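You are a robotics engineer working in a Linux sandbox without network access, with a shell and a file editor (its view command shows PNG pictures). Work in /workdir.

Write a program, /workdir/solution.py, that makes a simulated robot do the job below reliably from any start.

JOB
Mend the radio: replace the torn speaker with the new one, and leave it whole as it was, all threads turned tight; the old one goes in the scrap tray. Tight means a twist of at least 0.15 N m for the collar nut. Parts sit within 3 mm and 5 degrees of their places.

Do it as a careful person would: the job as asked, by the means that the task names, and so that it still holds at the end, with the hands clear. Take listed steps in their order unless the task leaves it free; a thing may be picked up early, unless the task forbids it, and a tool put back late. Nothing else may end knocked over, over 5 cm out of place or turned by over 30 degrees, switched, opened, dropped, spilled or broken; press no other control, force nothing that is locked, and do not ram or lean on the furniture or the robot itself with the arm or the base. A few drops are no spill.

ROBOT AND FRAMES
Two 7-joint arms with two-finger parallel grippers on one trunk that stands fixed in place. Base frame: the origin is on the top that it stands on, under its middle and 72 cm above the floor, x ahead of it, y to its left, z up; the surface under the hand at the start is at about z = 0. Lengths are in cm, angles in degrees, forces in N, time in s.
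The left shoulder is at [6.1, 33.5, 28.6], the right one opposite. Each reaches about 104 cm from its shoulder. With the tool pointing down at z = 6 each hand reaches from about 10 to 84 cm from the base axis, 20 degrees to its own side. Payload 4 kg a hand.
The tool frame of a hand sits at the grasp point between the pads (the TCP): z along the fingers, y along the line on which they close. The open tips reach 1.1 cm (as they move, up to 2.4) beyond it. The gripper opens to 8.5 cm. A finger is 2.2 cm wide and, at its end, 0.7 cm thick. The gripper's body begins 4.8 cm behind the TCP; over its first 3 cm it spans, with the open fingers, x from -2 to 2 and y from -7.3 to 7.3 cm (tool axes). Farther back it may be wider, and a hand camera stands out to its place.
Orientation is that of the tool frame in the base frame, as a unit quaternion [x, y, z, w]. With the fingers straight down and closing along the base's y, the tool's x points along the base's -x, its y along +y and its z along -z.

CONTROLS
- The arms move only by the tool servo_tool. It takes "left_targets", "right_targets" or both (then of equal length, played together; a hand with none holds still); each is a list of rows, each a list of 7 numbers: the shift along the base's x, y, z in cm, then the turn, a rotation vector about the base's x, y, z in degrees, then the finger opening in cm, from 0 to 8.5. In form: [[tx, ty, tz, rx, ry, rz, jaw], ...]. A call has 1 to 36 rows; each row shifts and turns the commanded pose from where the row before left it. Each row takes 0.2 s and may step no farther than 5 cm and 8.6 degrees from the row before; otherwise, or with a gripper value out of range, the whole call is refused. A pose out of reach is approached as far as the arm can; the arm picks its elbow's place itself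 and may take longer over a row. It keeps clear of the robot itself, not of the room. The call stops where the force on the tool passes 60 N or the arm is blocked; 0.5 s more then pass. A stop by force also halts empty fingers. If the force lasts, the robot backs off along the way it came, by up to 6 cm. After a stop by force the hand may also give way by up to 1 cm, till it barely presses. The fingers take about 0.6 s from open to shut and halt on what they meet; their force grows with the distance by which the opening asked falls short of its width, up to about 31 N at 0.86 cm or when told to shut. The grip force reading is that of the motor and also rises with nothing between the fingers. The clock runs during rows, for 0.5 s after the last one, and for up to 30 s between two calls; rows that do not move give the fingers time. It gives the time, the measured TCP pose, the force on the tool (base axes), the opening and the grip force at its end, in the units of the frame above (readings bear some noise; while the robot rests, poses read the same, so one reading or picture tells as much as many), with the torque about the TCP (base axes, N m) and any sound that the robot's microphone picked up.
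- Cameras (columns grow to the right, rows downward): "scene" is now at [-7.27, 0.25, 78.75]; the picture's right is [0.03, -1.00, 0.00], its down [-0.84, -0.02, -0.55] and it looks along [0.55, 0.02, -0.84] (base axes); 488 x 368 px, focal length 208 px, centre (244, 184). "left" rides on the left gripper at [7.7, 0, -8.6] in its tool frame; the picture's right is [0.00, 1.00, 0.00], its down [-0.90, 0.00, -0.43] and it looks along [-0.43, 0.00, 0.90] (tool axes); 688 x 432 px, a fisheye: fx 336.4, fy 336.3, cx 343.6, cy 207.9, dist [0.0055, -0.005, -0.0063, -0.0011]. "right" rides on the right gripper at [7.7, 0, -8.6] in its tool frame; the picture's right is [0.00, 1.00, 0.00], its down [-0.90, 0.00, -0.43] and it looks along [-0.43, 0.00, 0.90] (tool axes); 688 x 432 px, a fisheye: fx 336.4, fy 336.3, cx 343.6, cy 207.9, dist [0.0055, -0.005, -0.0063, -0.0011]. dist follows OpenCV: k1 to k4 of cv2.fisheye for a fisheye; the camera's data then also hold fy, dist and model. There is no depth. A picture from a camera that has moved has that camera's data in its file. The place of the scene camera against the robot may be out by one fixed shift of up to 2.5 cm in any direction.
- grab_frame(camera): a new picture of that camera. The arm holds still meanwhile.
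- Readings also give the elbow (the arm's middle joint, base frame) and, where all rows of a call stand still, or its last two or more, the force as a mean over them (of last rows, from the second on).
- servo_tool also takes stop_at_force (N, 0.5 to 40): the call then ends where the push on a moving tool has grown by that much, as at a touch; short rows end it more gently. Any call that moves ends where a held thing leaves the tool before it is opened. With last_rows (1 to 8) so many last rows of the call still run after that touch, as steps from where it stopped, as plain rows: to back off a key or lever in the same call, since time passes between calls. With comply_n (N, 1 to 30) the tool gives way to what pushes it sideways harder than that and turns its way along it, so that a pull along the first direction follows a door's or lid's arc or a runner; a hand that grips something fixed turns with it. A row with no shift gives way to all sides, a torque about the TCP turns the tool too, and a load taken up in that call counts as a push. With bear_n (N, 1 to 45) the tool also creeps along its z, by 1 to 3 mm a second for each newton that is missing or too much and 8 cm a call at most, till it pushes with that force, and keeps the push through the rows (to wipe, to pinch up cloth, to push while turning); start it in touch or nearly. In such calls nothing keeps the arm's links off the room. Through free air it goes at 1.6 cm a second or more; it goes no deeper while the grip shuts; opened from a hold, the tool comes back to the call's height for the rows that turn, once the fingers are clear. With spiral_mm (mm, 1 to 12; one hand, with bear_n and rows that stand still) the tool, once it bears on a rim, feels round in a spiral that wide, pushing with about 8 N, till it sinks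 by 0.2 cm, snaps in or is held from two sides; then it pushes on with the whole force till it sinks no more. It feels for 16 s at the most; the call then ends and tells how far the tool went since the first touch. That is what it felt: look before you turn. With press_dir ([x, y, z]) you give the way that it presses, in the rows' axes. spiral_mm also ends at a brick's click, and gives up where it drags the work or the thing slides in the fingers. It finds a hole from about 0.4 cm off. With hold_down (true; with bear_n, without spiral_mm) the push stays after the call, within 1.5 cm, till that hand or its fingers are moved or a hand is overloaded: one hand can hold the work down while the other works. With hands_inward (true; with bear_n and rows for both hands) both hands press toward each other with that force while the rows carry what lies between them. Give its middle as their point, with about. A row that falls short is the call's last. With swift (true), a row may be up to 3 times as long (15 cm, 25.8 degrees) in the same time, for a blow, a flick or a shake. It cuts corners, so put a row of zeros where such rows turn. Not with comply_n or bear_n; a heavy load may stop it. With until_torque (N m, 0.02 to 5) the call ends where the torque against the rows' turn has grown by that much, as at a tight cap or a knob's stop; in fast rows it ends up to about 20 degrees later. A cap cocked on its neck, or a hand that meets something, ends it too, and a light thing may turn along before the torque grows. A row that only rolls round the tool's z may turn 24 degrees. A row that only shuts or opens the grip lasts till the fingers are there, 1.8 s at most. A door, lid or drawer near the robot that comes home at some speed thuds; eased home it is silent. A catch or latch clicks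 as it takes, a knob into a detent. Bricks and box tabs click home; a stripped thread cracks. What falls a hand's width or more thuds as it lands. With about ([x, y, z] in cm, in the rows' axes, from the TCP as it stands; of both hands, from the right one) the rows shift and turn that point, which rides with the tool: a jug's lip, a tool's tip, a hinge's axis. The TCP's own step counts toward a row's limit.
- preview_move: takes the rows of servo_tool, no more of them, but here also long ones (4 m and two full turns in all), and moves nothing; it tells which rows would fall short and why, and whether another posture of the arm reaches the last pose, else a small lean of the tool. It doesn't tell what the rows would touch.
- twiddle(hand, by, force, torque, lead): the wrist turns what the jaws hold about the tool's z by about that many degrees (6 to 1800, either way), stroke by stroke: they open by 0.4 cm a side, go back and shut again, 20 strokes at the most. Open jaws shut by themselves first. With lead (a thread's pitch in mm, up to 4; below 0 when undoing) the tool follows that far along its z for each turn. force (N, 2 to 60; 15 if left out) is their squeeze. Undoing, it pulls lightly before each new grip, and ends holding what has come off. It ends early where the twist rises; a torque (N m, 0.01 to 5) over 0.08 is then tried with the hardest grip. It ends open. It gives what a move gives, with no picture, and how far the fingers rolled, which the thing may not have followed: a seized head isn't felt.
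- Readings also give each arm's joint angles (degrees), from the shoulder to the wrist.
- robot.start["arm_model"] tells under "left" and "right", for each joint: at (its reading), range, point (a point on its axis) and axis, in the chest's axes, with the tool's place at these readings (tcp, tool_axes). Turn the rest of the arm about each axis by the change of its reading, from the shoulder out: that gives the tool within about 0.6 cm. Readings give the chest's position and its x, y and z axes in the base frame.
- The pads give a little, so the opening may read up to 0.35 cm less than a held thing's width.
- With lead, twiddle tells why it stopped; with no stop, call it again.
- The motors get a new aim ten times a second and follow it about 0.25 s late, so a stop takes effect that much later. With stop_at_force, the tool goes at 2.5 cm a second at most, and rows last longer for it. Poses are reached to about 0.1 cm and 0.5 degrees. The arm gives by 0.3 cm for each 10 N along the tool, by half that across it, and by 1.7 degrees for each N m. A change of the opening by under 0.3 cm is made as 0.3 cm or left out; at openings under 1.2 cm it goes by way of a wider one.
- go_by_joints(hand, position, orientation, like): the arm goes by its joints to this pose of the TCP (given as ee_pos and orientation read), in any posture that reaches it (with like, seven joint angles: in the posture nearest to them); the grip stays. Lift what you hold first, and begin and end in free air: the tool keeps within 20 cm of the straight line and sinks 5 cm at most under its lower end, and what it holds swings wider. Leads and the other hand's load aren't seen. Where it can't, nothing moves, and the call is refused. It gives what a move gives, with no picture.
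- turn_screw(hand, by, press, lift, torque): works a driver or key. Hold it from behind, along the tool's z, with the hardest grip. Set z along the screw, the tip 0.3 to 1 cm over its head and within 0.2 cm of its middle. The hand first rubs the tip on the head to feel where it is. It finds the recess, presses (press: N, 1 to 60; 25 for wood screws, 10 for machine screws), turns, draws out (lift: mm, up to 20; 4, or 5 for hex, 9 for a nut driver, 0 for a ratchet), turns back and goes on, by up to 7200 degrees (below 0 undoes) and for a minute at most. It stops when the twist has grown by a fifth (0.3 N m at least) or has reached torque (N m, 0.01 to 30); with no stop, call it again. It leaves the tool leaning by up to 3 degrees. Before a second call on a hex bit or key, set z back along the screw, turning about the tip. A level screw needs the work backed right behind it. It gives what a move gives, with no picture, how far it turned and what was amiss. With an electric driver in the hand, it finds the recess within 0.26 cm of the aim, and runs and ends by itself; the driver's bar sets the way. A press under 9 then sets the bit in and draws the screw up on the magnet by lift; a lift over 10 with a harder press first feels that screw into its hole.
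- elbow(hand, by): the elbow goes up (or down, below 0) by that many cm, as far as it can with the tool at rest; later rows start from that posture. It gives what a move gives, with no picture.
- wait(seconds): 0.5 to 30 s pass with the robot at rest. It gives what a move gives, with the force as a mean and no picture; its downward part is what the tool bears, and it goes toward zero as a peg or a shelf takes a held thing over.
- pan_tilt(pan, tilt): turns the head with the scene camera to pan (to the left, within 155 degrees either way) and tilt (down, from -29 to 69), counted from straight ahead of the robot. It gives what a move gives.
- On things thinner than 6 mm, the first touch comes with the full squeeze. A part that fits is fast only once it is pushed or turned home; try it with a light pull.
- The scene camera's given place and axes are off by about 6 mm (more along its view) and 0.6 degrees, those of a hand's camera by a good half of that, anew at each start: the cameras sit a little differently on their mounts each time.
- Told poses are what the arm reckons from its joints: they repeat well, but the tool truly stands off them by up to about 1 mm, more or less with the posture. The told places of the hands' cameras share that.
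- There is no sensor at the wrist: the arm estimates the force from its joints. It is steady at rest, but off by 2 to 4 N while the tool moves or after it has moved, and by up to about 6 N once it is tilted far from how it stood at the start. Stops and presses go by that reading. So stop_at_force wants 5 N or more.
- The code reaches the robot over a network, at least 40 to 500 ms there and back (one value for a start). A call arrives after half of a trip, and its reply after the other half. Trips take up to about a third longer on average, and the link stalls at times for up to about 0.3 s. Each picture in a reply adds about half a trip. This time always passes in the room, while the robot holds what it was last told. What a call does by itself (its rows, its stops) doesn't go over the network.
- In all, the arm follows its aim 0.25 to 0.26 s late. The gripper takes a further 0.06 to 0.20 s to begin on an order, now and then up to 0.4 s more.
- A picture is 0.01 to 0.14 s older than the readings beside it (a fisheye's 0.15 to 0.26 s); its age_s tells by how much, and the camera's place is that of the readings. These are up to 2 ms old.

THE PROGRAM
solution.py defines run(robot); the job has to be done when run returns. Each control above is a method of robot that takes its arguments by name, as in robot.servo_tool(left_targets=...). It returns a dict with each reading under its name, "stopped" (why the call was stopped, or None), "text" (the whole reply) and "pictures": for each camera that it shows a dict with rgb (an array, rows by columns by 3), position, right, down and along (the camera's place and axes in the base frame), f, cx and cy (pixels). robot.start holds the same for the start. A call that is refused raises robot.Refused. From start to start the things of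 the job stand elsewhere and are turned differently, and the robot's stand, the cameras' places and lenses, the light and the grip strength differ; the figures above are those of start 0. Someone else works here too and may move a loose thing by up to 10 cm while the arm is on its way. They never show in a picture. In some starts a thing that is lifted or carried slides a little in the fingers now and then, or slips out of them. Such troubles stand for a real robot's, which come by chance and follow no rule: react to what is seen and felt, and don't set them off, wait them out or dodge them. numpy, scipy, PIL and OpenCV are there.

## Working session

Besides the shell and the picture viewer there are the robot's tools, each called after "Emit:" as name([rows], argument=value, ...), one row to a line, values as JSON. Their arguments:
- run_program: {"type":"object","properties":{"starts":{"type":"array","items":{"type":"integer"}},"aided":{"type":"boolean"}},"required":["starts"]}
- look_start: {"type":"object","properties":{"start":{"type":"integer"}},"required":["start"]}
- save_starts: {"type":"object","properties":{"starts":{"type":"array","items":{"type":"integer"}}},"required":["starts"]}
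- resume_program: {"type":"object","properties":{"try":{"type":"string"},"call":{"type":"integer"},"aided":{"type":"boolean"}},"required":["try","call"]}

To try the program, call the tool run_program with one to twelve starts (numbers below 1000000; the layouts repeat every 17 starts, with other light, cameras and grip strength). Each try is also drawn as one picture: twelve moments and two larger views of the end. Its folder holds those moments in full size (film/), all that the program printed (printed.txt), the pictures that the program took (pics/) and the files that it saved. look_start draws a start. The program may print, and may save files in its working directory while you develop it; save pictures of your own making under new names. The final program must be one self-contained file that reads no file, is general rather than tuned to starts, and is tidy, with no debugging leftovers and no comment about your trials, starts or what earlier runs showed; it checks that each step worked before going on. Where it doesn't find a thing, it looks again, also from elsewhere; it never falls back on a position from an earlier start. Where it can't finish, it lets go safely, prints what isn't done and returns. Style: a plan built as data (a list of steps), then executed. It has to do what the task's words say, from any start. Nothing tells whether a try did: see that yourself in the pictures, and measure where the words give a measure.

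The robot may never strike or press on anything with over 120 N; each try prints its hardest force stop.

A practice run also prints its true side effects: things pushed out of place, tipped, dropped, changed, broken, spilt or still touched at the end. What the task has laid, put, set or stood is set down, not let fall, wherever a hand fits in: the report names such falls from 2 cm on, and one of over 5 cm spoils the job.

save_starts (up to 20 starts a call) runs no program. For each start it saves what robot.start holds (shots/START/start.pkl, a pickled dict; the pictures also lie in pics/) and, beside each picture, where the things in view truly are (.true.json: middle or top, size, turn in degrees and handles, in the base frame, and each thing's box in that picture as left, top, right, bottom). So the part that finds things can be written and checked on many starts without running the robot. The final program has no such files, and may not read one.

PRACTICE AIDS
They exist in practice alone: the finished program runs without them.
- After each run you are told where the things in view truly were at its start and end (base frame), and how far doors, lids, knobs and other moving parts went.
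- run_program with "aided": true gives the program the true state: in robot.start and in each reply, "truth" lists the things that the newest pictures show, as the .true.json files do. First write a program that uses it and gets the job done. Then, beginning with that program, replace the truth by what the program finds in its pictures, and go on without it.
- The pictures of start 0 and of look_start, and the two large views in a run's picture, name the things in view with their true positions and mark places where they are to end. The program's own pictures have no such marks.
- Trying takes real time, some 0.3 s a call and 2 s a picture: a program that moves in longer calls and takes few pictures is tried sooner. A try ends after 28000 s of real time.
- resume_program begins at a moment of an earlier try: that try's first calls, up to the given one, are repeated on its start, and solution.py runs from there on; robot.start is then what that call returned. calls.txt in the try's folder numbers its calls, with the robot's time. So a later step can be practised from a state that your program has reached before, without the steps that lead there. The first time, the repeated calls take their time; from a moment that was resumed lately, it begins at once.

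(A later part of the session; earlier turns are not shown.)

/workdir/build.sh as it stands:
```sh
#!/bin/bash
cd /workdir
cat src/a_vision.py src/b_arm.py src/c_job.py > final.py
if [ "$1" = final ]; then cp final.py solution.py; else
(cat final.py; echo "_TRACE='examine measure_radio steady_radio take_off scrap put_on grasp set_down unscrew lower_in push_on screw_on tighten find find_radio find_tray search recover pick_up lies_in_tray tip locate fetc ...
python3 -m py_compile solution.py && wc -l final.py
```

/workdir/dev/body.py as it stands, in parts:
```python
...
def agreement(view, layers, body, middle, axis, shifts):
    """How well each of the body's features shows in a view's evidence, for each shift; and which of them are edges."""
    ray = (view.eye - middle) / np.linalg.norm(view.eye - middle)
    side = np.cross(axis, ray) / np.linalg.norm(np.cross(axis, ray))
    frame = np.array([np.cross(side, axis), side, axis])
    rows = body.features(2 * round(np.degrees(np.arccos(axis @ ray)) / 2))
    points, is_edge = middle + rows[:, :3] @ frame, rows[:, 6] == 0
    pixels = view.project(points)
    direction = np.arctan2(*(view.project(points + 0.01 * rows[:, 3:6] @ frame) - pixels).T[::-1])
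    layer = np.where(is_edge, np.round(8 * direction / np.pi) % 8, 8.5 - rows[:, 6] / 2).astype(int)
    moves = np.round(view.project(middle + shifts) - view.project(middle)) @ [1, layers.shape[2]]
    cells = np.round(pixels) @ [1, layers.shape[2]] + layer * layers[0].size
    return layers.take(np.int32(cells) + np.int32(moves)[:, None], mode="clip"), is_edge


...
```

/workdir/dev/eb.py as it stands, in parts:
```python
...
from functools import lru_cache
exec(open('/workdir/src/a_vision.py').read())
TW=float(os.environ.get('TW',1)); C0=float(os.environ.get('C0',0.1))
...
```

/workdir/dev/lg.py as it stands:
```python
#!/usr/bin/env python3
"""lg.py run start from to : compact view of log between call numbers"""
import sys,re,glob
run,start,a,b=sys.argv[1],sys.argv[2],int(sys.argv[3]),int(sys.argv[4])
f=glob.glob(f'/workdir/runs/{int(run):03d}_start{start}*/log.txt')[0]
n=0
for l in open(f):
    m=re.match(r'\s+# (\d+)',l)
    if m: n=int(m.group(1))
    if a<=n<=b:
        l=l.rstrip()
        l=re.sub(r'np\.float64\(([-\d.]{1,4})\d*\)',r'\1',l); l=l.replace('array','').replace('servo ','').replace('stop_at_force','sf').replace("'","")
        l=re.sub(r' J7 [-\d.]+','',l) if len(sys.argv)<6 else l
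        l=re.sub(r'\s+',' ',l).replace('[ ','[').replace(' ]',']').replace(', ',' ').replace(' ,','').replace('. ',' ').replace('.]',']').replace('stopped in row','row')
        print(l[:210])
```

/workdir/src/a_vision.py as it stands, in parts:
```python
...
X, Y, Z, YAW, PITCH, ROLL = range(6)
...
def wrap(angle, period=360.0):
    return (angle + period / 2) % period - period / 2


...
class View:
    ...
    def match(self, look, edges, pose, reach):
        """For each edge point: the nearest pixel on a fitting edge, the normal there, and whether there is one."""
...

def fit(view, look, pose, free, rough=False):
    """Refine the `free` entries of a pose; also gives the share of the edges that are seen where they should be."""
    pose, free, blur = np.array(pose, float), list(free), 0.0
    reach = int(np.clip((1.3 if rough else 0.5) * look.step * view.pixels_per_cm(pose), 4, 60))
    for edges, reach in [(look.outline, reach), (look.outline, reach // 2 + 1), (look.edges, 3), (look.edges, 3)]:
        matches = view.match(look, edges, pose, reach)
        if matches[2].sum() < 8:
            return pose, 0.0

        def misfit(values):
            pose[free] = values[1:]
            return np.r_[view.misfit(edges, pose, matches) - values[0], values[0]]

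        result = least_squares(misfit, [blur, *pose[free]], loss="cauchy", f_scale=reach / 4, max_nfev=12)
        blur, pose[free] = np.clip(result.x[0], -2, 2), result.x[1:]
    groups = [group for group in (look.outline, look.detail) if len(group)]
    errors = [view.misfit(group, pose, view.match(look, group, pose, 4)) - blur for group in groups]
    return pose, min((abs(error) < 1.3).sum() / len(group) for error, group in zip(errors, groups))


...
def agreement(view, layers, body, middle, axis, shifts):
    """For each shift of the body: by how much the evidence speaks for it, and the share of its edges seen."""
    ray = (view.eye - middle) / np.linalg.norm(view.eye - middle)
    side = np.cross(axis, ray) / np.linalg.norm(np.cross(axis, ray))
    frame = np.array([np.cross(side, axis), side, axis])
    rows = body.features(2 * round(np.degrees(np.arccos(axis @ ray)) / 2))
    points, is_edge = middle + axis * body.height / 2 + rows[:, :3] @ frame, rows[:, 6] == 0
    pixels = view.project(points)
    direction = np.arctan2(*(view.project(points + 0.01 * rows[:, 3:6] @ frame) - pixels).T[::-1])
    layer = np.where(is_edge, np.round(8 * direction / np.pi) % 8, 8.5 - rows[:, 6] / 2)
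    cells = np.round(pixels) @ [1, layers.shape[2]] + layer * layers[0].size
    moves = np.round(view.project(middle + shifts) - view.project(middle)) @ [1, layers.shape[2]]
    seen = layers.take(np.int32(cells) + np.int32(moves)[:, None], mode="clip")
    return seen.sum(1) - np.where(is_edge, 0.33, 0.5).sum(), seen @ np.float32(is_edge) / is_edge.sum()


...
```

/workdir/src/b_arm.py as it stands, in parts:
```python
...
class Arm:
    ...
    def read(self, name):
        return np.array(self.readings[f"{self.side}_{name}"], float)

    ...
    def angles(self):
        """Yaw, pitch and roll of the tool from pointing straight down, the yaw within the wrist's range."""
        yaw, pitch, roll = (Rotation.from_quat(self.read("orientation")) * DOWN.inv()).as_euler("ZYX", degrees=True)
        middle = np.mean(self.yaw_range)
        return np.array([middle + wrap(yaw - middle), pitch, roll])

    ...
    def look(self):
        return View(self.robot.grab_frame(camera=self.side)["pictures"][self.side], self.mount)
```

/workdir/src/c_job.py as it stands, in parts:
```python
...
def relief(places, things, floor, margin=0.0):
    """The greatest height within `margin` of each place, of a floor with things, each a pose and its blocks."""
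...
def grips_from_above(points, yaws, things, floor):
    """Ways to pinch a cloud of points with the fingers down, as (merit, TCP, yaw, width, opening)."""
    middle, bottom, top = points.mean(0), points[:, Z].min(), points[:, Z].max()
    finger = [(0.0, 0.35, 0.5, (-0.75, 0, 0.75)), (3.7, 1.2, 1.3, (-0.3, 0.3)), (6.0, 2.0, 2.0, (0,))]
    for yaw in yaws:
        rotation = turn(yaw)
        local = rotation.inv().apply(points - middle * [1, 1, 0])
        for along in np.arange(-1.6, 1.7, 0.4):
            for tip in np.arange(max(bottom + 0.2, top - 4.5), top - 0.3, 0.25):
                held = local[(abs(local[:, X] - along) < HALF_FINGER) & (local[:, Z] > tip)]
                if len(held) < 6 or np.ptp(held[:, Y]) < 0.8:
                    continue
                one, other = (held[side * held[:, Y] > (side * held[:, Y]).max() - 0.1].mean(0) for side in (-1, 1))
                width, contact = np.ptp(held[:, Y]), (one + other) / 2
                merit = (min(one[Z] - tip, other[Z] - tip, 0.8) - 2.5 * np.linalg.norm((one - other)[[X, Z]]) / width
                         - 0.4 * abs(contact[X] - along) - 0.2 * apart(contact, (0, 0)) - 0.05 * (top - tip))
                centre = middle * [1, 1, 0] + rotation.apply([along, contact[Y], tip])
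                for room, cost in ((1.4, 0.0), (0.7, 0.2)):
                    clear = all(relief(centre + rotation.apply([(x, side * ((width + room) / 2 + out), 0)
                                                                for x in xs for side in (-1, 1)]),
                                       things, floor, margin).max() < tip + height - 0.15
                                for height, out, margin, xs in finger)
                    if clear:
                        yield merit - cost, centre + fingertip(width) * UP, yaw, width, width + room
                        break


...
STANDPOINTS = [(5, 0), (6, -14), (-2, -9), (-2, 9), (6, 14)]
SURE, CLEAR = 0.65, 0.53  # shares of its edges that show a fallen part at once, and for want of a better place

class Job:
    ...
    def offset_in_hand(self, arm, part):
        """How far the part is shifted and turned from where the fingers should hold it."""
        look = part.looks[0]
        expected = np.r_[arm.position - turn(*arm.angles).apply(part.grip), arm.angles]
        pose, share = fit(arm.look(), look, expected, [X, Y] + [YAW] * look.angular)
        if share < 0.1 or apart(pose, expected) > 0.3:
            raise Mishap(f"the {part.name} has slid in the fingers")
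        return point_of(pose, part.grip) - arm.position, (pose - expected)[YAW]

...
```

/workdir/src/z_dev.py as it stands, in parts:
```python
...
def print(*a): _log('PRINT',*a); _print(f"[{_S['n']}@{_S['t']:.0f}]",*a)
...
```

View /workdir/m1.png

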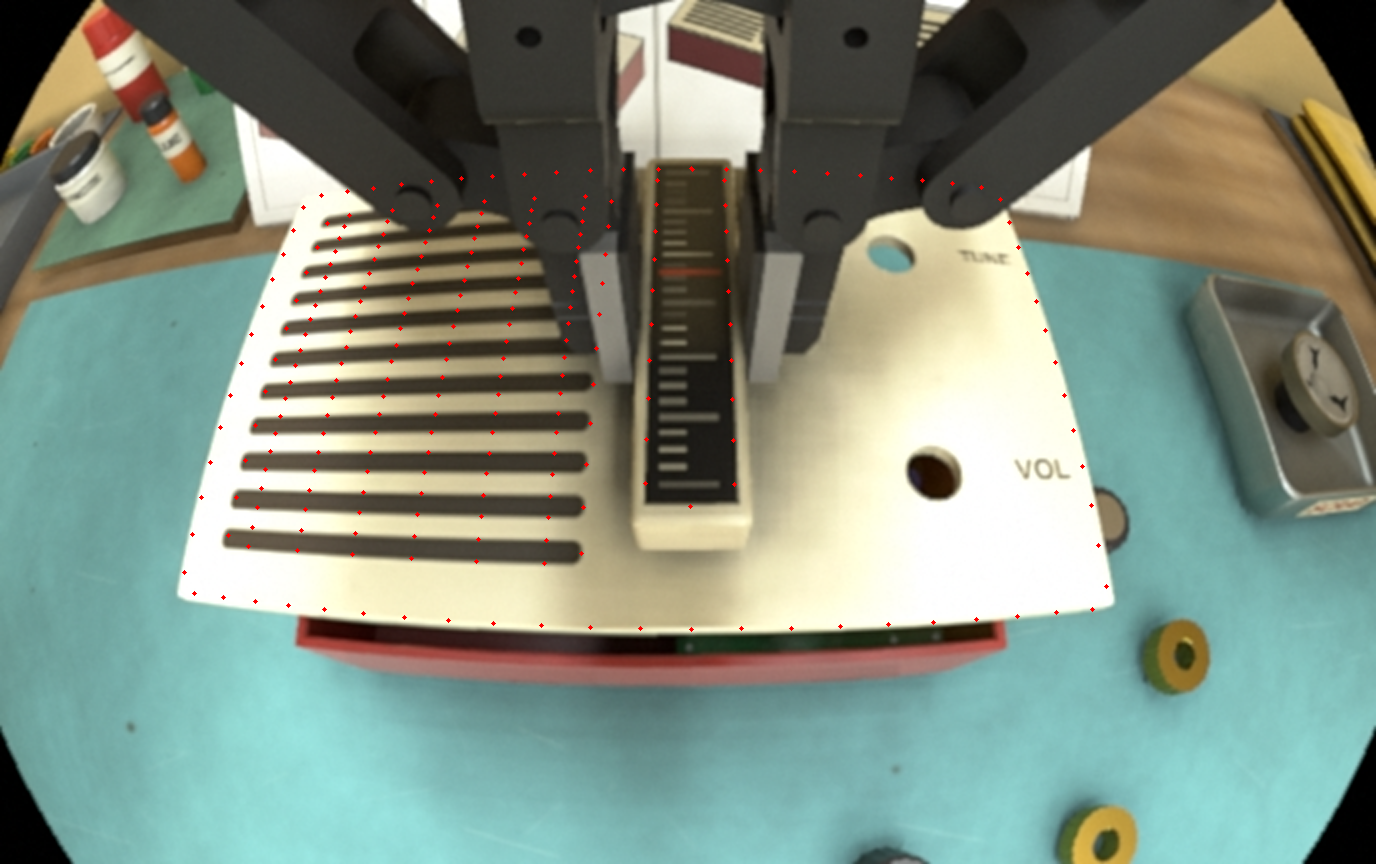

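```bash
cd /workdir && python3 dev/lg.py 25 24 648 718 | grep -v 'TRUE.*\(knob\|nut\|tray\|speaker\)' | grep -v '^>' | grep -v 'detect FRONT.*) 0\.[0-3][0-9]*) ((' | cut -c1-165 | awk 'NR<=30 || NR>44 && NR<64 || /FRONT|PRINT|TRUE/'
```

```text
 # 648 PIC right
 = fit CASE (([42.28 17.16 5.77 5.67 0  0]) 0.82)
 # 649 1099 r 5 [-13.49 5.28 -2.53 -5.62] -> [32.21 22.83 13.7] [0.3 -0.3 -0.5] F [-0.4 -1.2 1.2] Tz 0.23 gap 8.52 0.1
 # 650 PIC right
 = detect FRONT [(([28.81 22.78 1.97 0.24 0  0]) 0.90) (([35.11 22.71 1.97 -1.59 0  0]) 0.10)]
 # 651 1100 r 1 [-3.4 -1.25 -0.03 -0.11] -> [28.87 21.5 13.65] [-0.1 0 0.2] F [-0.5 -1.5 0.7] Tz 0.07 gap 2.97 0.1
 # 652 1104 r 13 [-0.06 0.08 -6.18 0] {sf: 12} -> [28.86 21.67 7.37] [-0.1 0 0.2] F [0.9 -0.7 1.4] Tz 0.15 gap 2.97 0.1
 # 653 1105 r 2 [-0.05 -0.09 -0.4 0.35] -> [28.79 21.62 6.99] [0.3 0.5 0] F [1.1 -0.7 2.0] Tz 0.22 gap 2.97 0.1
 # 654 1106 r 5 [0.02 -0.04 -2.42 0] {sf: 9} -> [28.8 21.54 4.57] [0.3 0.5 0] F [0.5 -0.9 1.1] Tz 0.16 gap 2.97 0.1
 # 655 1107 r 1 [0.01 0.04 0 -0.11] -> [28.9 21.57 4.57] [0.3 -0 0.3] F [0.6 -0.6 0.3] Tz 0.26 gap 2.97 0.2
 # 656 1109 r 1 [0 0 0 0] -> [28.86 21.59 4.58] [0.5 -0.2 -0.2] F [0.1 -0.5 0.1] Tz 0.13 gap 1.8 31.9
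 # 657 1111 r 6 [0 0 5.49 0] -> [28.79 21.57 10.17] [0.5 -0.2 -0.2] F [0.3 -0.4 0.7] Tz 0.01 gap 0.0 25.4 STOP row 6 (right hand): the held thing left the tool; the 
PRINT put on front: the front slipped out
 # 658 1112 r 1 [0 0 0 0] -> [28.79 21.57 10.16] [0.5 -0.2 -0.2] F [0.4 -0.3 0.8] Tz 0.01 gap 3.0 0.1
 # 659 1113 r 2 [0 0 3.51 0] -> [28.76 21.6 13.68] [0.5 -0.2 -0.2] F [-1.7 -0.3 0.3] Tz 0.21 gap 3.0 0.0
 # 660 1114 r 5 [0.03 -0.03 12.32 -0.46] -> [28.78 21.52 26.01] [-0 -0.2 0.1] F [-2.1 -0.5 1.7] Tz -0.06 gap 8.52 0.1
 # 661 PIC right
 = detect FRONT [(([28.72 22.66 1.94 0.26 -0.13 -0.14]) 0.92) (([28.71 17.74 2.14 0.28 0.98 -0.16]) 0.23)]
 = detect FRONT [(([28.64 22.58 2.25 0.1  1.11 -0.45]) 0.72) (([31.7  16.98 5.88 65.22 -2.78 -3.05]) 0.05)]
 = detect FRONT [(([28.71 22.67 1.97 0.25 -0.31 -0.34]) 0.93) (([33.75 23.56 7.65 -26.07 -3.02 -12.26]) 0.04)]
 = detect FRONT [(([28.72 22.66 1.93 0.26 -0.13 -0.12]) 0.94) (([27.99 14.05 6.44 1.08 19.63 1.47]) 0.07)]
 = detect FRONT [(([28.72 22.66 1.94 0.27 -0.09 -0.11]) 0.94) (([27.62 14.13 4.44 -1.07 -39.67 2.57]) 0.07)]
 = detect FRONT [(([28.71 22.65 1.96 0.27 0.04 -0.17]) 0.94) (([27.16 17.36 10.53 0.44 32.51 0.45]) 0.05)]
 = detect FRONT [(([28.72 22.66 1.93 0.27 -0.11 -0.11]) 0.94) (([28.65 26.55 2.17 0.24 1.22 -0.55]) 0.36)]
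 # 662 1118 r 3 [3.43 1.15 -6.84 0.27] -> [32.29 22.7 19.15] [0 0.3 0] F [-0.4 -2.2 1.2] Tz 0.11 gap 8.52 0.0
 # 663 PIC right
 = fit FRONT (([28.73 22.7  1.96 0.33 0.24 -0.03]) 0.90)
 # 664 1120 r 2 [-3.53 -1.2 -5.48 0.33] -> [28.74 21.44 13.72] [0.6 0.3 0] F [-1.9 0.3 1.1] Tz 0.07 gap 2.97 0.0
 # 665 1123 r 13 [0.02 0.06 -6.26 0] {sf: 12} -> [28.74 21.47 7.41] [0.6 0.3 -0.1] F [0.9 -0.5 0.8] Tz 0.1 gap 2.97 0.0
 # 666 1124 r 2 [0.02 0.03 -0.45 -0.24] -> [28.74 21.52 6.94] [0.6 0.3 -0.1] F [0.0 -1.3 1.7] Tz 0.2 gap 2.97 0.1
PRINT put on front: the front slipped out
 TRUE radio front (29.1 21.9 2.3) -90.0 0
 = detect FRONT [(([29.12 21.74 1.98 -0.13 0.19 -0.02]) 0.94) (([29.19 13.32 1.65 -0.28 1.11 -1.58]) 0.07)]
 = detect FRONT [(([29.12 21.74 1.98 -0.14 0.18 -0.02]) 0.94) (([32.18 17.7  10.92 66.82 12.55 5.55]) 0.06)]
 = detect FRONT [(([29.12 21.74 1.98 -0.14 0.18 0.01]) 0.92) (([30.45 14.43 8  18.24 4.57 -16.51]) 0.06)]
 = detect FRONT [(([29.11 21.74 1.98 -0.14 0.22 -0.02]) 0.93) (([29  13.74 2.54 -0.85 3.67 -2.42]) 0.07)]
 = detect FRONT [(([29.12 21.74 1.98 -0.12 0.18 0.06]) 0.94) (([31.94 11.52 8.23 14.51 12.81 11.51]) 0.05)]
 = detect FRONT [(([29.11 21.74 1.98 -0.15 0.22 -0.03]) 0.94) (([29.13 13.31 2.01 0.26 2.99 0.03]) 0.06)]
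 = detect FRONT [(([29.11 21.74 1.99 -0.14 0.23 -0.01]) 0.95) (([29.16 30.22 0.79 -0.02 -15.21 0.38]) 0.04)]
 # 675 1137 r 3 [3.88 0.32 -6.83 -0.25] -> [32.67 21.78 19.18] [-0.3 -0.1 0] F [0.9 1.0 2.7] Tz -0.02 gap 8.52 0.1
 # 676 PIC right
 = fit FRONT (([29.14 21.79 1.95 -0.05 0.11 -0.03]) 0.87)
 # 677 1139 r 2 [-3.52 -1.19 -5.51 0.3] -> [29.14 20.58 13.63] [0.1 0.3 0.2] F [-1.3 -1.0 0.9] Tz 0.1 gap 3.0 0.1
 # 678 1142 r 13 [0.01 0.01 -6.18 0] {sf: 12} -> [29.16 20.58 7.35] [0.1 0.3 0.2] F [-1.9 -0.7 0.9] Tz 0.16 gap 3.0 0.1
 # 679 1144 r 2 [-0.01 0.01 -0.4 -0.16] -> [29.17 20.63 7.05] [0.1 0.1 -0.2] F [-1.4 0.0 0.8] Tz 0.16 gap 3.0 0.0
 # 680 1145 r 5 [-0.03 -0.04 -2.5 0] {sf: 9} -> [29.09 20.51 4.52] [0.1 0.1 -0.3] F [-1.2 -0.7 0.4] Tz 0.2 gap 3.0 0.0
 # 681 1146 r 1 [0.05 0.08 0.03 -0.16] -> [29.17 20.64 4.51] [-0.3 -0.2 0.5] F [-0.8 -1.6 -0.2] Tz 0.12 gap 3.0 0.1
 # 682 1147 r 1 [0 0 0 0] -> [29.15 20.63 4.53] [-0.3 -0.1 0.5] F [-1.1 -1.5 1.7] Tz 0.18 gap 1.8 31.8
 # 683 1152 r 20 [0 0 9.84 0] -> [29.09 20.59 14.41] [-0.3 -0.1 0.5] F [-1.7 0.1 -1.3] Tz -0.05 gap 1.8 32.0
 # 684 1153 r 1 [0 0 1 0.3] -> [29.1 20.59 15.37] [0.1 0.1 -0.3] F [-1.0 -0.4 -0.6] Tz -0.01 gap 1.8 32.1
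 # 685 1154 r 4 [-0.73 0.01 -8 5.55] -> [28.38 20.58 7.33] [5.5 0.1 0.1] F [0.0 -0.1 0.6] Tz 0.15 gap 1.8 32.0
 # 686 1157 r 15 [-0.01 0.02 -4.36 0] {sf: 7} -> [28.43 20.65 4.53] [5.4 -0.1 0.3] F [-1.2 0.8 2.2] Tz 0.28 gap 1.8 31.3 STOP row 12 (right hand): the force on the t
 # 687 1158 r 1 [0 0 0 0] -> [28.44 20.65 4.54] [5.4 -0 0.2] F [-1.2 0.9 2.3] Tz 0.21 gap 3.0 0.1
 # 688 1160 r 5 [0 0 9.13 0] -> [28.39 20.61 13.74] [5.4 -0 0.3] F [-0.4 -0.9 0.0] Tz -0.08 gap 3.0 0.1
 # 689 1162 r 6 [17.37 -3.11 2.43 0.28] -> [45.82 17.46 16.05] [5.6 -0.2 -0.2] F [-1.0 -3.0 1.4] Tz 0.0 gap 8.52 0.0
 TRUE radio front (28.3 21.8 2.3) -85.0 0
 = detect FRONT [(([28.35 21.76 1.97 5.45 0  0]) 0.90) (([27.85 26.96 1.97 5.46 0  0]) 0.25)]
PRINT put on front: the fingers missed the front
 TRUE radio front (28.5 28.3 2.3) -87.0 0
 = detect FRONT [(([28.56 28.28 1.97 2.68 0  0]) 0.92) (([28.68 25.77 1.97 2.66 0  0]) 0.5)]
 = detect FRONT [(([28.66 28.33 1.97 2.64 0  0]) 0.85) (([28.48 32.22 1.97 2.6  0  0]) 0.36)]
 TRUE radio front (42.1 17.1 11.0) -84.0 1
 = fit FRONT (([42.21 17.04 10.74 6.24 0.02 -0.34]) 0.37)
PRINT put on front: the front doesnt come to rest in its seat
```

```bash
cd /workdir && python3 - <<'E'
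s=open('src/a_vision.py').read()
def sub(a,b):
    global s
    assert s.count(a)==1,(a,s.count(a)); s=s.replace(a,b)
sub("8.5 - rows[:, 6] / 2)\n","8.5 - rows[:, 6] / 2).astype(int)\n    weights = np.float32(is_edge / (np.bincount(layer)[layer] + 4))\n")
sub("seen @ np.float32(is_edge) / is_edge.sum()","seen @ weights / weights.sum()")
sub("def fit(view, look, pose, free, rough=False):","def fit(view, look, pose, free, rough=False, slack=1.3):")
sub("(abs(error) < 1.3).sum()","(abs(error) < slack).sum()")
sub('''also gives the share of the edges that are seen where they should be."""''','''also gives the share of its edges seen within `slack` pixels."""''')
open('src/a_vision.py','w').write(s)
s=open('src/b_arm.py').read()
sub('''        """Yaw, pitch and roll of the tool from pointing straight down, the yaw within the wrist's range."""''','''        """Yaw, pitch and roll of the tool from pointing straight down; the wrist's joint tells which turn it is on."""''')
sub('''        middle = np.mean(self.yaw_range)
        return np.array([middle + wrap(yaw - middle), pitch, roll])''','''        about = -np.sign(self.shoulder[Y]) * self.read("joint angles")[6] - 145
        return np.array([about + wrap(yaw - about), pitch, roll])''')
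open('src/b_arm.py','w').write(s)
s=open('src/c_job.py').read()
sub("fit(arm.look(), look, expected, [X, Y] + [YAW] * look.angular)","fit(arm.look(), look, expected, [X, Y] + [YAW] * look.angular, slack=3)")
sub('''                    clear = all(relief(centre + rotation.apply([(x, side * ((width + room) / 2 + out), 0)
                                                                for x in xs for side in (-1, 1)]),
                                       things, floor, margin).max() < tip + height - 0.15
                                for height, out, margin, xs in finger)
                    if clear:''','''                    sweep = np.outer([-1, 1], [width / 2, (width + room) / 2]).ravel()
                    if all(relief(centre + rotation.apply([(x, y + out * np.sign(y), 0) for x in xs for y in sweep]),
                                  things, floor, margin).max() < tip + height - 0.15
                           for height, out, margin, xs in finger):''')
open('src/c_job.py','w').write(s)
E
python3 - <<'E'
# range of (yaw - about) over all logs
import re,glob,numpy as np
R={'l':[],'r':[]}
for f in glob.glob('/workdir/runs/02[3-5]_start*/log.txt')+glob.glob('/workdir/runs/019_start*/log.txt'):
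    for l in open(f):
        m=re.match(r'\s+# \d+ \d+ ([lr]) .*-> \[([^\]]*)\] \[([^\]]*)\].* J7 (\S+)',l)
        if m:
            y=float(m.group(3).split()[0]); j=float(m.group(4)); ab=(j if m.group(1)=='r' else -j)-145
            R[m.group(1)].append(((y-ab+180)%360-180,y,j))
for k,v in R.items():
    v=np.array(v); print(k,len(v),np.percentile(v[:,0],[0,0.1,1,50,99,99.9,100]).round(),v[v[:,0].argmin()],v[v[:,0].argmax()])
E
export OMP_NUM_THREADS=1; python3 dev/samples.py; python3 dev/eb.py True | cut -c1-150
```

```text
l 1129 [-89. -89. -74.  -9.  31.  72.  73.] [ -88.8 -100.1 -133.7] [ 73.3  -9.4 -62.3]
r 9913 [-105.  -95.  -30.   49.   83.   95.  115.] [-105.1  -74.9  175.2] [ 1.148e+02 -1.000e-01  3.010e+01]
Counter({('knob', True): 64, ('nut', True): 45, ('knob', False): 39, ('speaker', True): 36, ('ring', True): 26, ('speaker', False): 23, ('ring', False): 4})
knob 59 ok; lowest [0.51 0.54 0.67 0.67 0.67 0.68] rivals [0 0 0 0 0 0] time 2.0
   knob BAD 024/21:54 true 0.0 fit 1 [1.82 0.37 0.07] m3 0.84 rival 0.00
   knob neg 023/20:65 true None fit 2 [39.42 11.35  8.62] m3 0.80 rival 0.00
   knob neg 023/21:57 true None fit 1 [39.42 11.35  8.71] m3 0.77 rival 0.00
   knob neg 023/20:57 true None fit 68 [47.41 19.33  2.55] m3 0.50 rival 0.00
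   knob neg 023/21:105 true None fit 95 [ 21.95 -22.17   0.33] m3 0.47 rival 0.00
nut 41 ok; lowest [0.7  0.71 0.71 0.71 0.71 0.72] rivals [0 0 0 0 0 0] time 2.1
   nut BAD 020:24 true 0 fit 155 [ 0.12 -0.18  0.1 ] m3 0.59 rival 0.00
   nut BAD 020:43 true 180 fit 164 [ 0.05 -0.1   0.41] m3 0.56 rival 0.00
   nut BAD 020:44 true 180 fit 161 [-0.09  0.07  0.01] m3 0.72 rival 0.00
   nut BAD 025/25:313 true 0.0 fit 8 [ 0.62  0.59 -0.08] m3 0.80 rival 0.00
ring 25 ok; lowest [0.65 0.65 0.71 0.71 0.72 0.74] rivals [0 0 0 0 0 0] time 2.7
   ring BAD 025/21:334 true 0.0 fit 1 [0.19 1.12 0.12] m3 0.78 rival 0.00
   ring neg 025/25:816 true None fit 30 [30.78 -8.27  5.35] m3 0.77 rival 0.00
   ring neg 025/25:852 true None fit 30 [30.78 -8.28  5.4 ] m3 0.76 rival 0.00
   ring neg 025/25:835 true None fit 30 [30.74 -8.34  5.19] m3 0.75 rival 0.00
   ring neg 025/25:799 true None fit 30 [30.77 -8.22  5.4 ] m3 0.74 rival 0.00
speaker 36 ok; lowest [0.59 0.61 0.61 0.65 0.71 0.71] rivals [0 0 0 0 0 0] time 2.3
   speaker neg 024/21:685 true None fit 76 [ 40.55 -10.23   4.28] m3 0.67 rival 0.00
   speaker neg 024/21:707 true None fit 74 [ 40.6  -10.25   4.22] m3 0.66 rival 0.00
   speaker neg 024/21:643 true None fit 75 [ 40.61 -10.27   4.2 ] m3 0.66 rival 0.00
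   speaker neg 024/21:759 true None fit 77 [ 40.61 -10.14   4.24] m3 0.65 rival 0.00
```

```bash
cd /workdir && export OMP_NUM_THREADS=1; python3 dev/eb.py "s['kind']=='speaker'" x | tr '|' '\n' | awk '{printf "%s %s %s %s | ",$1,$2,$3,$4}'; grep -n "> lies_in_tray" -A3 runs/025_start*/log.txt | grep '#' | cut -c1-60
```

```text
020:0 ok 58 0.75 | 020:5 ok 58 0.78 | 020:11 ok 178 0.79 | 020:12 ok 58 0.79 | 020:17 ok 3 0.85 | 020:20 ok 6 0.78 | 020:21 ok 59 0.74 | 020:27 ok 2 0.80 | 020:28 ok 58 0.78 | 020:34 ok 60 0.81 | 020:40 ok 58 0.78 | 024/20:492 ok 58 0.71 | 024/20:518 ok 59 0.73 | 024/20:542 ok 58 0.75 | 024/20:566 ok 1 0.79 | 024/21:545 ok 71 0.59 | 024/21:555 neg 61 0.34 | 024/21:565 neg 56 0.43 | 024/21:577 neg 100 0.41 | 024/21:587 neg 49 0.39 | 024/21:611 neg 74 0.64 | 024/21:621 neg 67 0.35 | 024/21:631 neg 54 0.35 | 024/21:643 neg 75 0.66 | 024/21:653 neg 177 0.36 | 024/21:663 neg 76 0.29 | 024/21:675 neg 119 0.28 | 024/21:685 neg 76 0.67 | 024/21:695 neg 55 0.35 | 024/21:707 neg 74 0.66 | 024/21:717 neg 118 0.31 | 024/21:727 neg 84 0.18 | 024/21:739 ok 76 0.61 | 024/21:749 neg 69 0.36 | 024/21:759 neg 77 0.65 | 024/21:771 neg 77 0.32 | 024/21:781 neg 96 0.29 | 024/21:791 neg 129 0.36 | 024/22:348 ok 6 0.71 | 024/22:372 ok 3 0.79 | 025/21:377 neg 68 0.38 | 025/21:389 ok 5 0.72 | 025/21:412 ok 1 0.65 | 025/21:444 ok 179 0.75 | 025/21:468 ok 178 0.77 | 025/21:491 ok 177 0.78 | 025/21:513 ok 178 0.74 | 025/21:539 ok 179 0.79 | 025/21:563 ok 2 0.80 | 025/21:590 ok 1 0.79 | 025/21:614 ok 0 0.80 | 025/23:341 ok 57 0.61 | 025/23:370 ok 0 0.81 | 025/24:492 neg 70 0.40 | 025/24:522 ok 178 0.79 | 025/24:546 ok 179 0.80 | 025/24:570 ok 58 0.80 | 025/24:594 ok 1 0.83 | 025/25:668 ok 58 0.72 | runs/025_start21/log.txt-585-  # 378 682 r servo 5 [  4.97  
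runs/025_start21/log.txt-586-  # 379 PIC right
runs/025_start21/log.txt-630-  # 413 736 r servo 20 [  5.04 
runs/025_start21/log.txt-631-  # 414 PIC right
runs/025_start23/log.txt-504-  # 342 604 r servo 5 [  5.08  
runs/025_start23/log.txt-505-  # 343 PIC right
runs/025_start24/log.txt-730-  # 493 861 r servo 5 [  5.08  
runs/025_start24/log.txt-731-  # 494 PIC right
runs/025_start25/log.txt-1009-  # 669 1108 r servo 5 [  5.13
runs/025_start25/log.txt-1010-  # 670 PIC right
```

```bash
cd /workdir && sed -i 's/^SURE, CLEAR = 0.65, 0.53/SURE, CLEAR = 0.6, 0.5/' src/c_job.py && ./build.sh dev dev/x5.py
```

```text
1212 final.py
```

Emit:
run_program(starts=[24,25,26,27,28,29], aided=true)

```text
start 24: the program ran to its end; ended at 1562 s after 888 calls; force stops 0; side effects: none; picture: runs/026_start24/film.png
truly, at the start (base frame, cm): new speaker middle [44.5, 32.8, 2.7], turned -162.0 degrees; radio front middle [42.0, 17.0, 6.5], turned -90.0 degrees; collar nut middle [39.4, 11.4, 6.8], turned -90.0 degrees; radio knob middle [39.4, 11.4, 8.6], turned -90.0 degrees; collar nut middle [44.6, 11.4, 6.8], turned -90.0 degrees; radio knob middle [44.6, 11.4, 8.6], turned -90.0 degrees; scrap tray top [46.5, -13.0, 1.6], turned -90.0 degrees; glue tube middle [63.0, 45.0, 4.2], turned -90.0 degrees; paste jar middle [63.0, 54.0, 3.6], turned -90.0 degrees; scrap tray middle [46.5, -13.0, 2.6], turned -90.0 degrees; flux bottle middle [73.5, 42.7, 4.7], turned -90.0 degrees; radio case middle [42.4, 17.0, 5.1], turned -90.0 degrees; supplies mat middle [68.0, 49.5, 0.6], turned -90.0 degrees; solder tube middle [73.5, 49.5, 4.7], turned -90.0 degrees; contact spray can middle [73.5, 56.3, 6.2], turned -90.0 degrees; radio leaflet middle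 [67.5, 15.8, 13.3], turned -90.0 degrees
truly, at the end (base frame, cm): radio front middle [42.3, 16.7, 6.5], turned -90.0 degrees; collar nut middle [39.7, 11.1, 6.8], turned -134.0 degrees; radio knob middle [39.7, 11.1, 8.6], turned -90.0 degrees; collar nut middle [44.9, 11.1, 6.8], turned -96.0 degrees; radio knob middle [44.9, 11.1, 8.6], turned -133.0 degrees; torn speaker middle [46.8, -14.1, 3.5], turned -51.0 degrees; scrap tray top [46.5, -13.0, 1.6], turned -90.0 degrees; scrap tray middle [46.5, -13.0, 2.6], turned -90.0 degrees; blue cloth middle [27.3, 66.9, 2.1], its own corners [[34.6, 75.7, 0.1], [23.8, 73.7, 0.1], [21.6, 57.8, 0.1], [39.1, 67.4, 1.5]], 22% lying open; glue tube middle [63.0, 45.0, 4.2], turned -90.0 degrees; paste jar middle [63.0, 54.0, 3.6], turned -90.0 degrees; radio case middle [42.6, 16.7, 5.1], turned -90.0 degrees; supplies mat middle [68.0, 49.5, 0.6], turned -90.0 degrees; teal work mat middle [38.0, 16.9, 0.6], turned -90.0 degrees; contact spray can middle [73.5, 56.3, 6.2], turned -90.0 degrees; solder tube middle [73.5, 49.5, 4.7], turned -90.0 degrees
[228@440] take off far nut: the fingers ran into something at the far nut
[888@1562] The radio is mended.

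start 25: the program ran to its end; ended at 1691 s after 1005 calls; force stops 0; side effects: none; picture: runs/026_start25/film.png
truly, at the start (base frame, cm): new speaker middle [41.8, 31.0, 2.7], turned -151.0 degrees; radio front middle [42.0, 17.0, 6.5], turned -90.0 degrees; collar nut middle [39.4, 11.4, 6.8], turned -90.0 degrees; radio knob middle [39.4, 11.4, 8.6], turned -90.0 degrees; collar nut middle [44.6, 11.4, 6.8], turned -90.0 degrees; radio knob middle [44.6, 11.4, 8.6], turned -90.0 degrees; scrap tray top [46.5, -13.0, 1.6], turned -90.0 degrees; scrap tray middle [46.5, -13.0, 2.6], turned -90.0 degrees; radio case middle [42.4, 17.0, 5.1], turned -90.0 degrees; teal work mat middle [38.0, 17.0, 0.6], turned -90.0 degrees; glue tube middle [63.0, 45.0, 4.2], turned -90.0 degrees; radio leaflet middle [66.9, 15.4, 13.3], turned -91.0 degrees; paste jar middle [63.0, 54.0, 3.6], turned -90.0 degrees; flux bottle middle [73.5, 42.7, 4.7], turned -90.0 degrees; supplies mat middle [68.0, 49.5, 0.6], turned -90.0 degrees; solder tube middle [73.5, 49.5, 4.7], turned -90.0 degrees
truly, at the end (base frame, cm): radio front middle [42.3, 16.7, 6.5], turned -91.0 degrees; collar nut middle [39.6, 11.1, 6.8], turned 75.0 degrees; radio knob middle [39.6, 11.1, 8.6], turned -95.0 degrees; collar nut middle [44.8, 11.0, 6.8], turned 69.0 degrees; radio knob middle [44.8, 11.0, 8.6], turned -88.0 degrees; torn speaker middle [45.9, -14.5, 3.5], turned -135.0 degrees; scrap tray top [46.5, -13.1, 1.6], turned -90.0 degrees; scrap tray middle [46.5, -13.1, 2.6], turned -90.0 degrees; blue cloth middle [27.3, 66.9, 2.1], its own corners [[34.6, 75.7, 0.1], [23.8, 73.7, 0.1], [21.6, 57.8, 0.1], [39.1, 67.4, 1.5]], 22% lying open; glue tube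 middle [63.0, 45.0, 4.2], turned -90.0 degrees; paste jar middle [63.0, 54.0, 3.6], turned -90.0 degrees; radio case middle [42.6, 16.6, 5.1], turned -91.0 degrees; supplies mat middle [68.0, 49.5, 0.6], turned -90.0 degrees; teal work mat middle [38.0, 16.9, 0.6], turned -90.0 degrees; contact spray can middle [73.5, 56.3, 6.2], turned -90.0 degrees; solder tube middle [73.5, 49.5, 4.7], turned -90.0 degrees
[120@198] take off near knob: the fingers missed the near knob
[406@700] scrap torn speaker: the fingers missed the torn speaker
[1005@1691] The radio is mended.

start 26: the program ran to its end; ended at 1892 s after 1010 calls; force stops 0; side effects: none; picture: runs/026_start26/film.png
truly, at the start (base frame, cm): new speaker middle [46.1, 31.1, 2.7], turned 157.0 degrees; radio front middle [42.0, 17.0, 6.5], turned -90.0 degrees; collar nut middle [39.4, 11.4, 6.8], turned -90.0 degrees; radio knob middle [39.4, 11.4, 8.6], turned -90.0 degrees; collar nut middle [44.6, 11.4, 6.8], turned -90.0 degrees; radio knob middle [44.6, 11.4, 8.6], turned -90.0 degrees; scrap tray top [46.5, -13.0, 1.6], turned -90.0 degrees; radio case middle [42.4, 17.0, 5.1], turned -90.0 degrees; teal work mat middle [38.0, 17.0, 0.6], turned -90.0 degrees; glue tube middle [63.0, 45.0, 4.2], turned -90.0 degrees; radio leaflet middle [67.5, 16.8, 13.3], turned -90.0 degrees; paste jar middle [63.0, 54.0, 3.6], turned -90.0 degrees; scrap tray middle [46.5, -13.0, 2.6], turned -90.0 degrees; flux bottle middle [73.5, 42.7, 4.7], turned -90.0 degrees; supplies mat middle [68.0, 49.5, 0.6], turned -90.0 degrees; solder tube middle [73.5, 49.5, 4.7], turned -90.0 degrees
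truly, at the end (base frame, cm): radio front middle [42.6, 16.5, 6.5], turned -89.0 degrees; collar nut middle [40.1, 10.9, 6.8], turned 131.0 degrees; radio knob middle [40.1, 10.9, 8.6], turned 97.0 degrees; collar nut middle [45.3, 11.0, 6.8], turned 14.0 degrees; radio knob middle [45.3, 11.0, 8.6], turned -154.0 degrees; torn speaker middle [46.7, -13.0, 3.1], turned 173.0 degrees; scrap tray top [46.5, -13.1, 1.6], turned -90.0 degrees; scrap tray middle [46.5, -13.1, 2.6], turned -90.0 degrees; blue cloth middle [27.3, 66.9, 2.1], its own corners [[34.6, 75.7, 0.1], [23.8, 73.7, 0.1], [21.6, 57.8, 0.1], [39.1, 67.4, 1.5]], 22% lying open; glue tube middle [63.0, 45.0, 4.2], turned -90.0 degrees; paste jar middle [63.0, 54.0, 3.6], turned -90.0 degrees; radio case middle [42.9, 16.5, 5.1], turned -89.0 degrees; supplies mat middle [68.0, 49.5, 0.6], turned -90.0 degrees; teal work mat middle [38.1, 17.0, 0.6], turned -90.0 degrees; contact spray can middle [73.5, 56.3, 6.2], turned -90.0 degrees; solder tube middle [73.5, 49.5, 4.7], turned -90.0 degrees
[1010@1892] The radio is mended.

start 27: the program ran to its end; ended at 1126 s after 745 calls; force stops 0; side effects: none; picture: runs/026_start27/film.png
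truly, at the start (base frame, cm): new speaker middle [51.0, 30.5, 2.7], turned -165.0 degrees; radio front middle [42.0, 17.0, 6.5], turned -90.0 degrees; collar nut middle [39.4, 11.4, 6.8], turned -90.0 degrees; radio knob middle [39.4, 11.4, 8.6], turned -90.0 degrees; collar nut middle [44.6, 11.4, 6.8], turned -90.0 degrees; radio knob middle [44.6, 11.4, 8.6], turned -90.0 degrees; scrap tray top [46.5, -13.0, 1.6], turned -90.0 degrees; glue tube middle [63.0, 45.0, 4.2], turned -90.0 degrees; paste jar middle [63.0, 54.0, 3.6], turned -90.0 degrees; contact spray can middle [73.5, 56.3, 6.2], turned -90.0 degrees; solder tube middle [73.5, 49.5, 4.7], turned -90.0 degrees; supplies mat middle [68.0, 49.5, 0.6], turned -90.0 degrees; flux bottle middle [73.5, 42.7, 4.7], turned -90.0 degrees; scrap tray middle [46.5, -13.0, 2.6], turned -90.0 degrees; radio case middle [42.4, 17.0, 5.1], turned -90.0 degrees; teal work mat middle [38.0, 17.0, 0.6], turned -90.0 degrees
truly, at the end (base frame, cm): new speaker middle [51.0, 30.5, 2.7], turned -165.0 degrees; radio front middle [42.1, 16.9, 6.5], turned -90.0 degrees; collar nut middle [30.5, 3.0, 1.8], turned 60.0 degrees; radio knob middle [30.5, 10.0, 2.2], turned -96.0 degrees; collar nut middle [42.0, 2.2, 1.8], turned 161.0 degrees; radio knob middle [42.3, -0.6, 2.2], turned -163.0 degrees; scrap tray top [46.5, -13.0, 1.6], turned -90.0 degrees; scrap tray middle [46.5, -13.0, 2.6], turned -90.0 degrees; blue cloth middle [27.3, 66.9, 2.1], its own corners [[34.6, 75.7, 0.1], [23.8, 73.7, 0.1], [21.6, 57.8, 0.1], [39.1, 67.4, 1.5]], 22% lying open; glue tube middle [63.0, 45.0, 4.2], turned -90.0 degrees; paste jar middle [63.0, 54.0, 3.6], turned -90.0 degrees; radio case middle [42.5, 16.8, 5.1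], turned -90.0 degrees; supplies mat middle [68.0, 49.5, 0.6], turned -90.0 degrees; teal work mat middle [38.0, 17.0, 0.6], turned -90.0 degrees; contact spray can middle [73.5, 56.3, 6.2], turned -90.0 degrees; solder tube middle [73.5, 49.5, 4.7], turned -90.0 degrees
[411@712] take off far nut: the far nut is nowhere to be seen
[463@776] take off far nut: the far nut is nowhere to be seen
[525@852] take off far nut: the far nut is nowhere to be seen
[577@916] take off far nut: the far nut is nowhere to be seen
[629@981] take off far nut: the far nut is nowhere to be seen
[681@1046] take off far nut: the far nut is nowhere to be seen
[743@1122] take off far nut: the far nut is nowhere to be seen
[745@1126] Stopped: too many mishaps in one step. Not done: take off far nut; take off front; take off ring; scrap torn speaker; put on new speaker; pu

start 28: the program ran to its end; ended at 1759 s after 911 calls; force stops 0; side effects: none; picture: runs/026_start28/film.png
truly, at the start (base frame, cm): new speaker middle [48.9, 32.3, 2.7], turned -99.0 degrees; radio front middle [42.0, 17.0, 6.5], turned -90.0 degrees; collar nut middle [39.4, 11.4, 6.8], turned -90.0 degrees; radio knob middle [39.4, 11.4, 8.6], turned -90.0 degrees; collar nut middle [44.6, 11.4, 6.8], turned -90.0 degrees; radio knob middle [44.6, 11.4, 8.6], turned -90.0 degrees; scrap tray top [46.5, -13.0, 1.6], turned -90.0 degrees; scrap tray middle [46.5, -13.0, 2.6], turned -90.0 degrees; radio case middle [42.4, 17.0, 5.1], turned -90.0 degrees; radio leaflet middle [66.9, 15.6, 13.3], turned -89.0 degrees; glue tube middle [63.0, 45.0, 4.2], turned -90.0 degrees; teal work mat middle [38.0, 17.0, 0.6], turned -90.0 degrees; paste jar middle [63.0, 54.0, 3.6], turned -90.0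 degrees
truly, at the end (base frame, cm): new speaker middle [42.0, 21.0, 3.7], turned -96.0 degrees; speaker ring middle [41.9, 21.1, 5.1], turned -26.0 degrees; radio front middle [31.7, 21.7, 4.2], turned -90.0 degrees; collar nut middle [30.6, 3.0, 1.8], turned 59.0 degrees; radio knob middle [29.3, 10.1, 2.2], turned 117.0 degrees; collar nut middle [36.1, -1.0, 1.8], turned 120.0 degrees; radio knob middle [41.9, 1.4, 2.2], turned -90.0 degrees; torn speaker middle [46.7, -12.9, 3.1], turned 3.0 degrees; scrap tray top [46.5, -13.0, 1.6], turned -90.0 degrees; scrap tray middle [46.5, -13.0, 2.6], turned -90.0 degrees; blue cloth middle [27.3, 66.9, 2.1], its own corners [[34.6, 75.7, 0.1], [23.8, 73.7, 0.1], [21.6, 57.8, 0.1], [39.1, 67.4, 1.5]], 22% lying open; glue tube middle [63.0, 45.0, 4.2], turned -90.0 degrees; paste jar middle [63.0, 54.0, 3.6], turned -90.0 degrees; radio case middle [42.3, 17.1, 5.1], turned -90.0 degrees; supplies mat middle [68.0, 49.5, 0.6], turned -90.0 degrees; teal work mat middle [38.0, 17.0, 0.6], turned -90.0 degrees
[554@1109] scrap torn speaker: the fingers ran into something at the torn speaker
[873@1701] put on front: the right arm didn't get there (out of reach)
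[879@1710] put on front: the right arm didn't get there (out of reach)
[885@1719] put on front: the right arm didn't get there (out of reach)
[891@1728] put on front: the right arm didn't get there (out of reach)
[897@1736] put on front: the right arm didn't get there (out of reach)
[903@1745] put on front: the right arm didn't get there (out of reach)
[909@1754] put on front: the right arm didn't get there (out of reach)
[911@1758] Stopped: too many mishaps in one step. Not done: put on front; put on near nut; put on far nut; put on near knob; put on far knob; clear han

start 29: the program ran to its end; ended at 1530 s after 771 calls; force stops 0; side effects: none; picture: runs/026_start29/film.png
truly, at the start (base frame, cm): new speaker middle [43.8, 32.3, 2.7], turned -100.0 degrees; radio front middle [42.0, 17.0, 6.5], turned -90.0 degrees; collar nut middle [39.4, 11.4, 6.8], turned -90.0 degrees; radio knob middle [39.4, 11.4, 8.6], turned -90.0 degrees; collar nut middle [44.6, 11.4, 6.8], turned -90.0 degrees; radio knob middle [44.6, 11.4, 8.6], turned -90.0 degrees; scrap tray top [46.5, -13.0, 1.6], turned -90.0 degrees; glue tube middle [63.0, 45.0, 4.2], turned -90.0 degrees; scrap tray middle [46.5, -13.0, 2.6], turned -90.0 degrees; paste jar middle [63.0, 54.0, 3.6], turned -90.0 degrees; radio case middle [42.4, 17.0, 5.1], turned -90.0 degrees; flux bottle middle [73.5, 42.7, 4.7], turned -90.0 degrees; solder tube middle [73.5, 49.5, 4.7], turned -90.0 degrees; supplies mat middle [68.0, 49.5, 0.6], turned -90.0 degrees; teal work mat middle [38.0, 17.0, 0.6], turned -90.0 degrees; contact spray can middle [73.5, 56.3, 6.2], turned -90.0 degrees
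truly, at the end (base frame, cm): radio front middle [42.5, 17.1, 6.5], turned -91.0 degrees; collar nut middle [39.7, 11.5, 6.8], turned 44.0 degrees; radio knob middle [39.7, 11.5, 8.6], turned -92.0 degrees; collar nut middle [44.9, 11.4, 6.8], turned 75.0 degrees; radio knob middle [44.9, 11.4, 8.6], turned -91.0 degrees; torn speaker middle [46.6, -13.0, 3.1], turned -91.0 degrees; scrap tray top [46.5, -13.0, 1.6], turned -90.0 degrees; scrap tray middle [46.5, -13.0, 2.6], turned -90.0 degrees; blue cloth middle [27.3, 66.9, 2.1], its own corners [[34.6, 75.7, 0.1], [23.8, 73.7, 0.1], [21.6, 57.8, 0.1], [39.1, 67.4, 1.5]], 22% lying open; glue tube middle [63.0, 45.0, 4.2], turned -90.0 degrees; paste jar middle [63.0, 54.0, 3.6], turned -90.0 degrees; radio case middle [42.8, 17.0, 5.1], turned -91.0 degrees; supplies mat middle [68.0, 49.5, 0.6], turned -90.0 degrees; teal work mat middle [38.1, 17.0, 0.6], turned -90.0 degrees; contact spray can middle [73.5, 56.3, 6.2], turned -90.0 degrees; solder tube middle [73.5, 49.5, 4.7], turned -90.0 degrees
[283@569] take off ring: the fingers missed the ring
[771@1530] The radio is mended.
```

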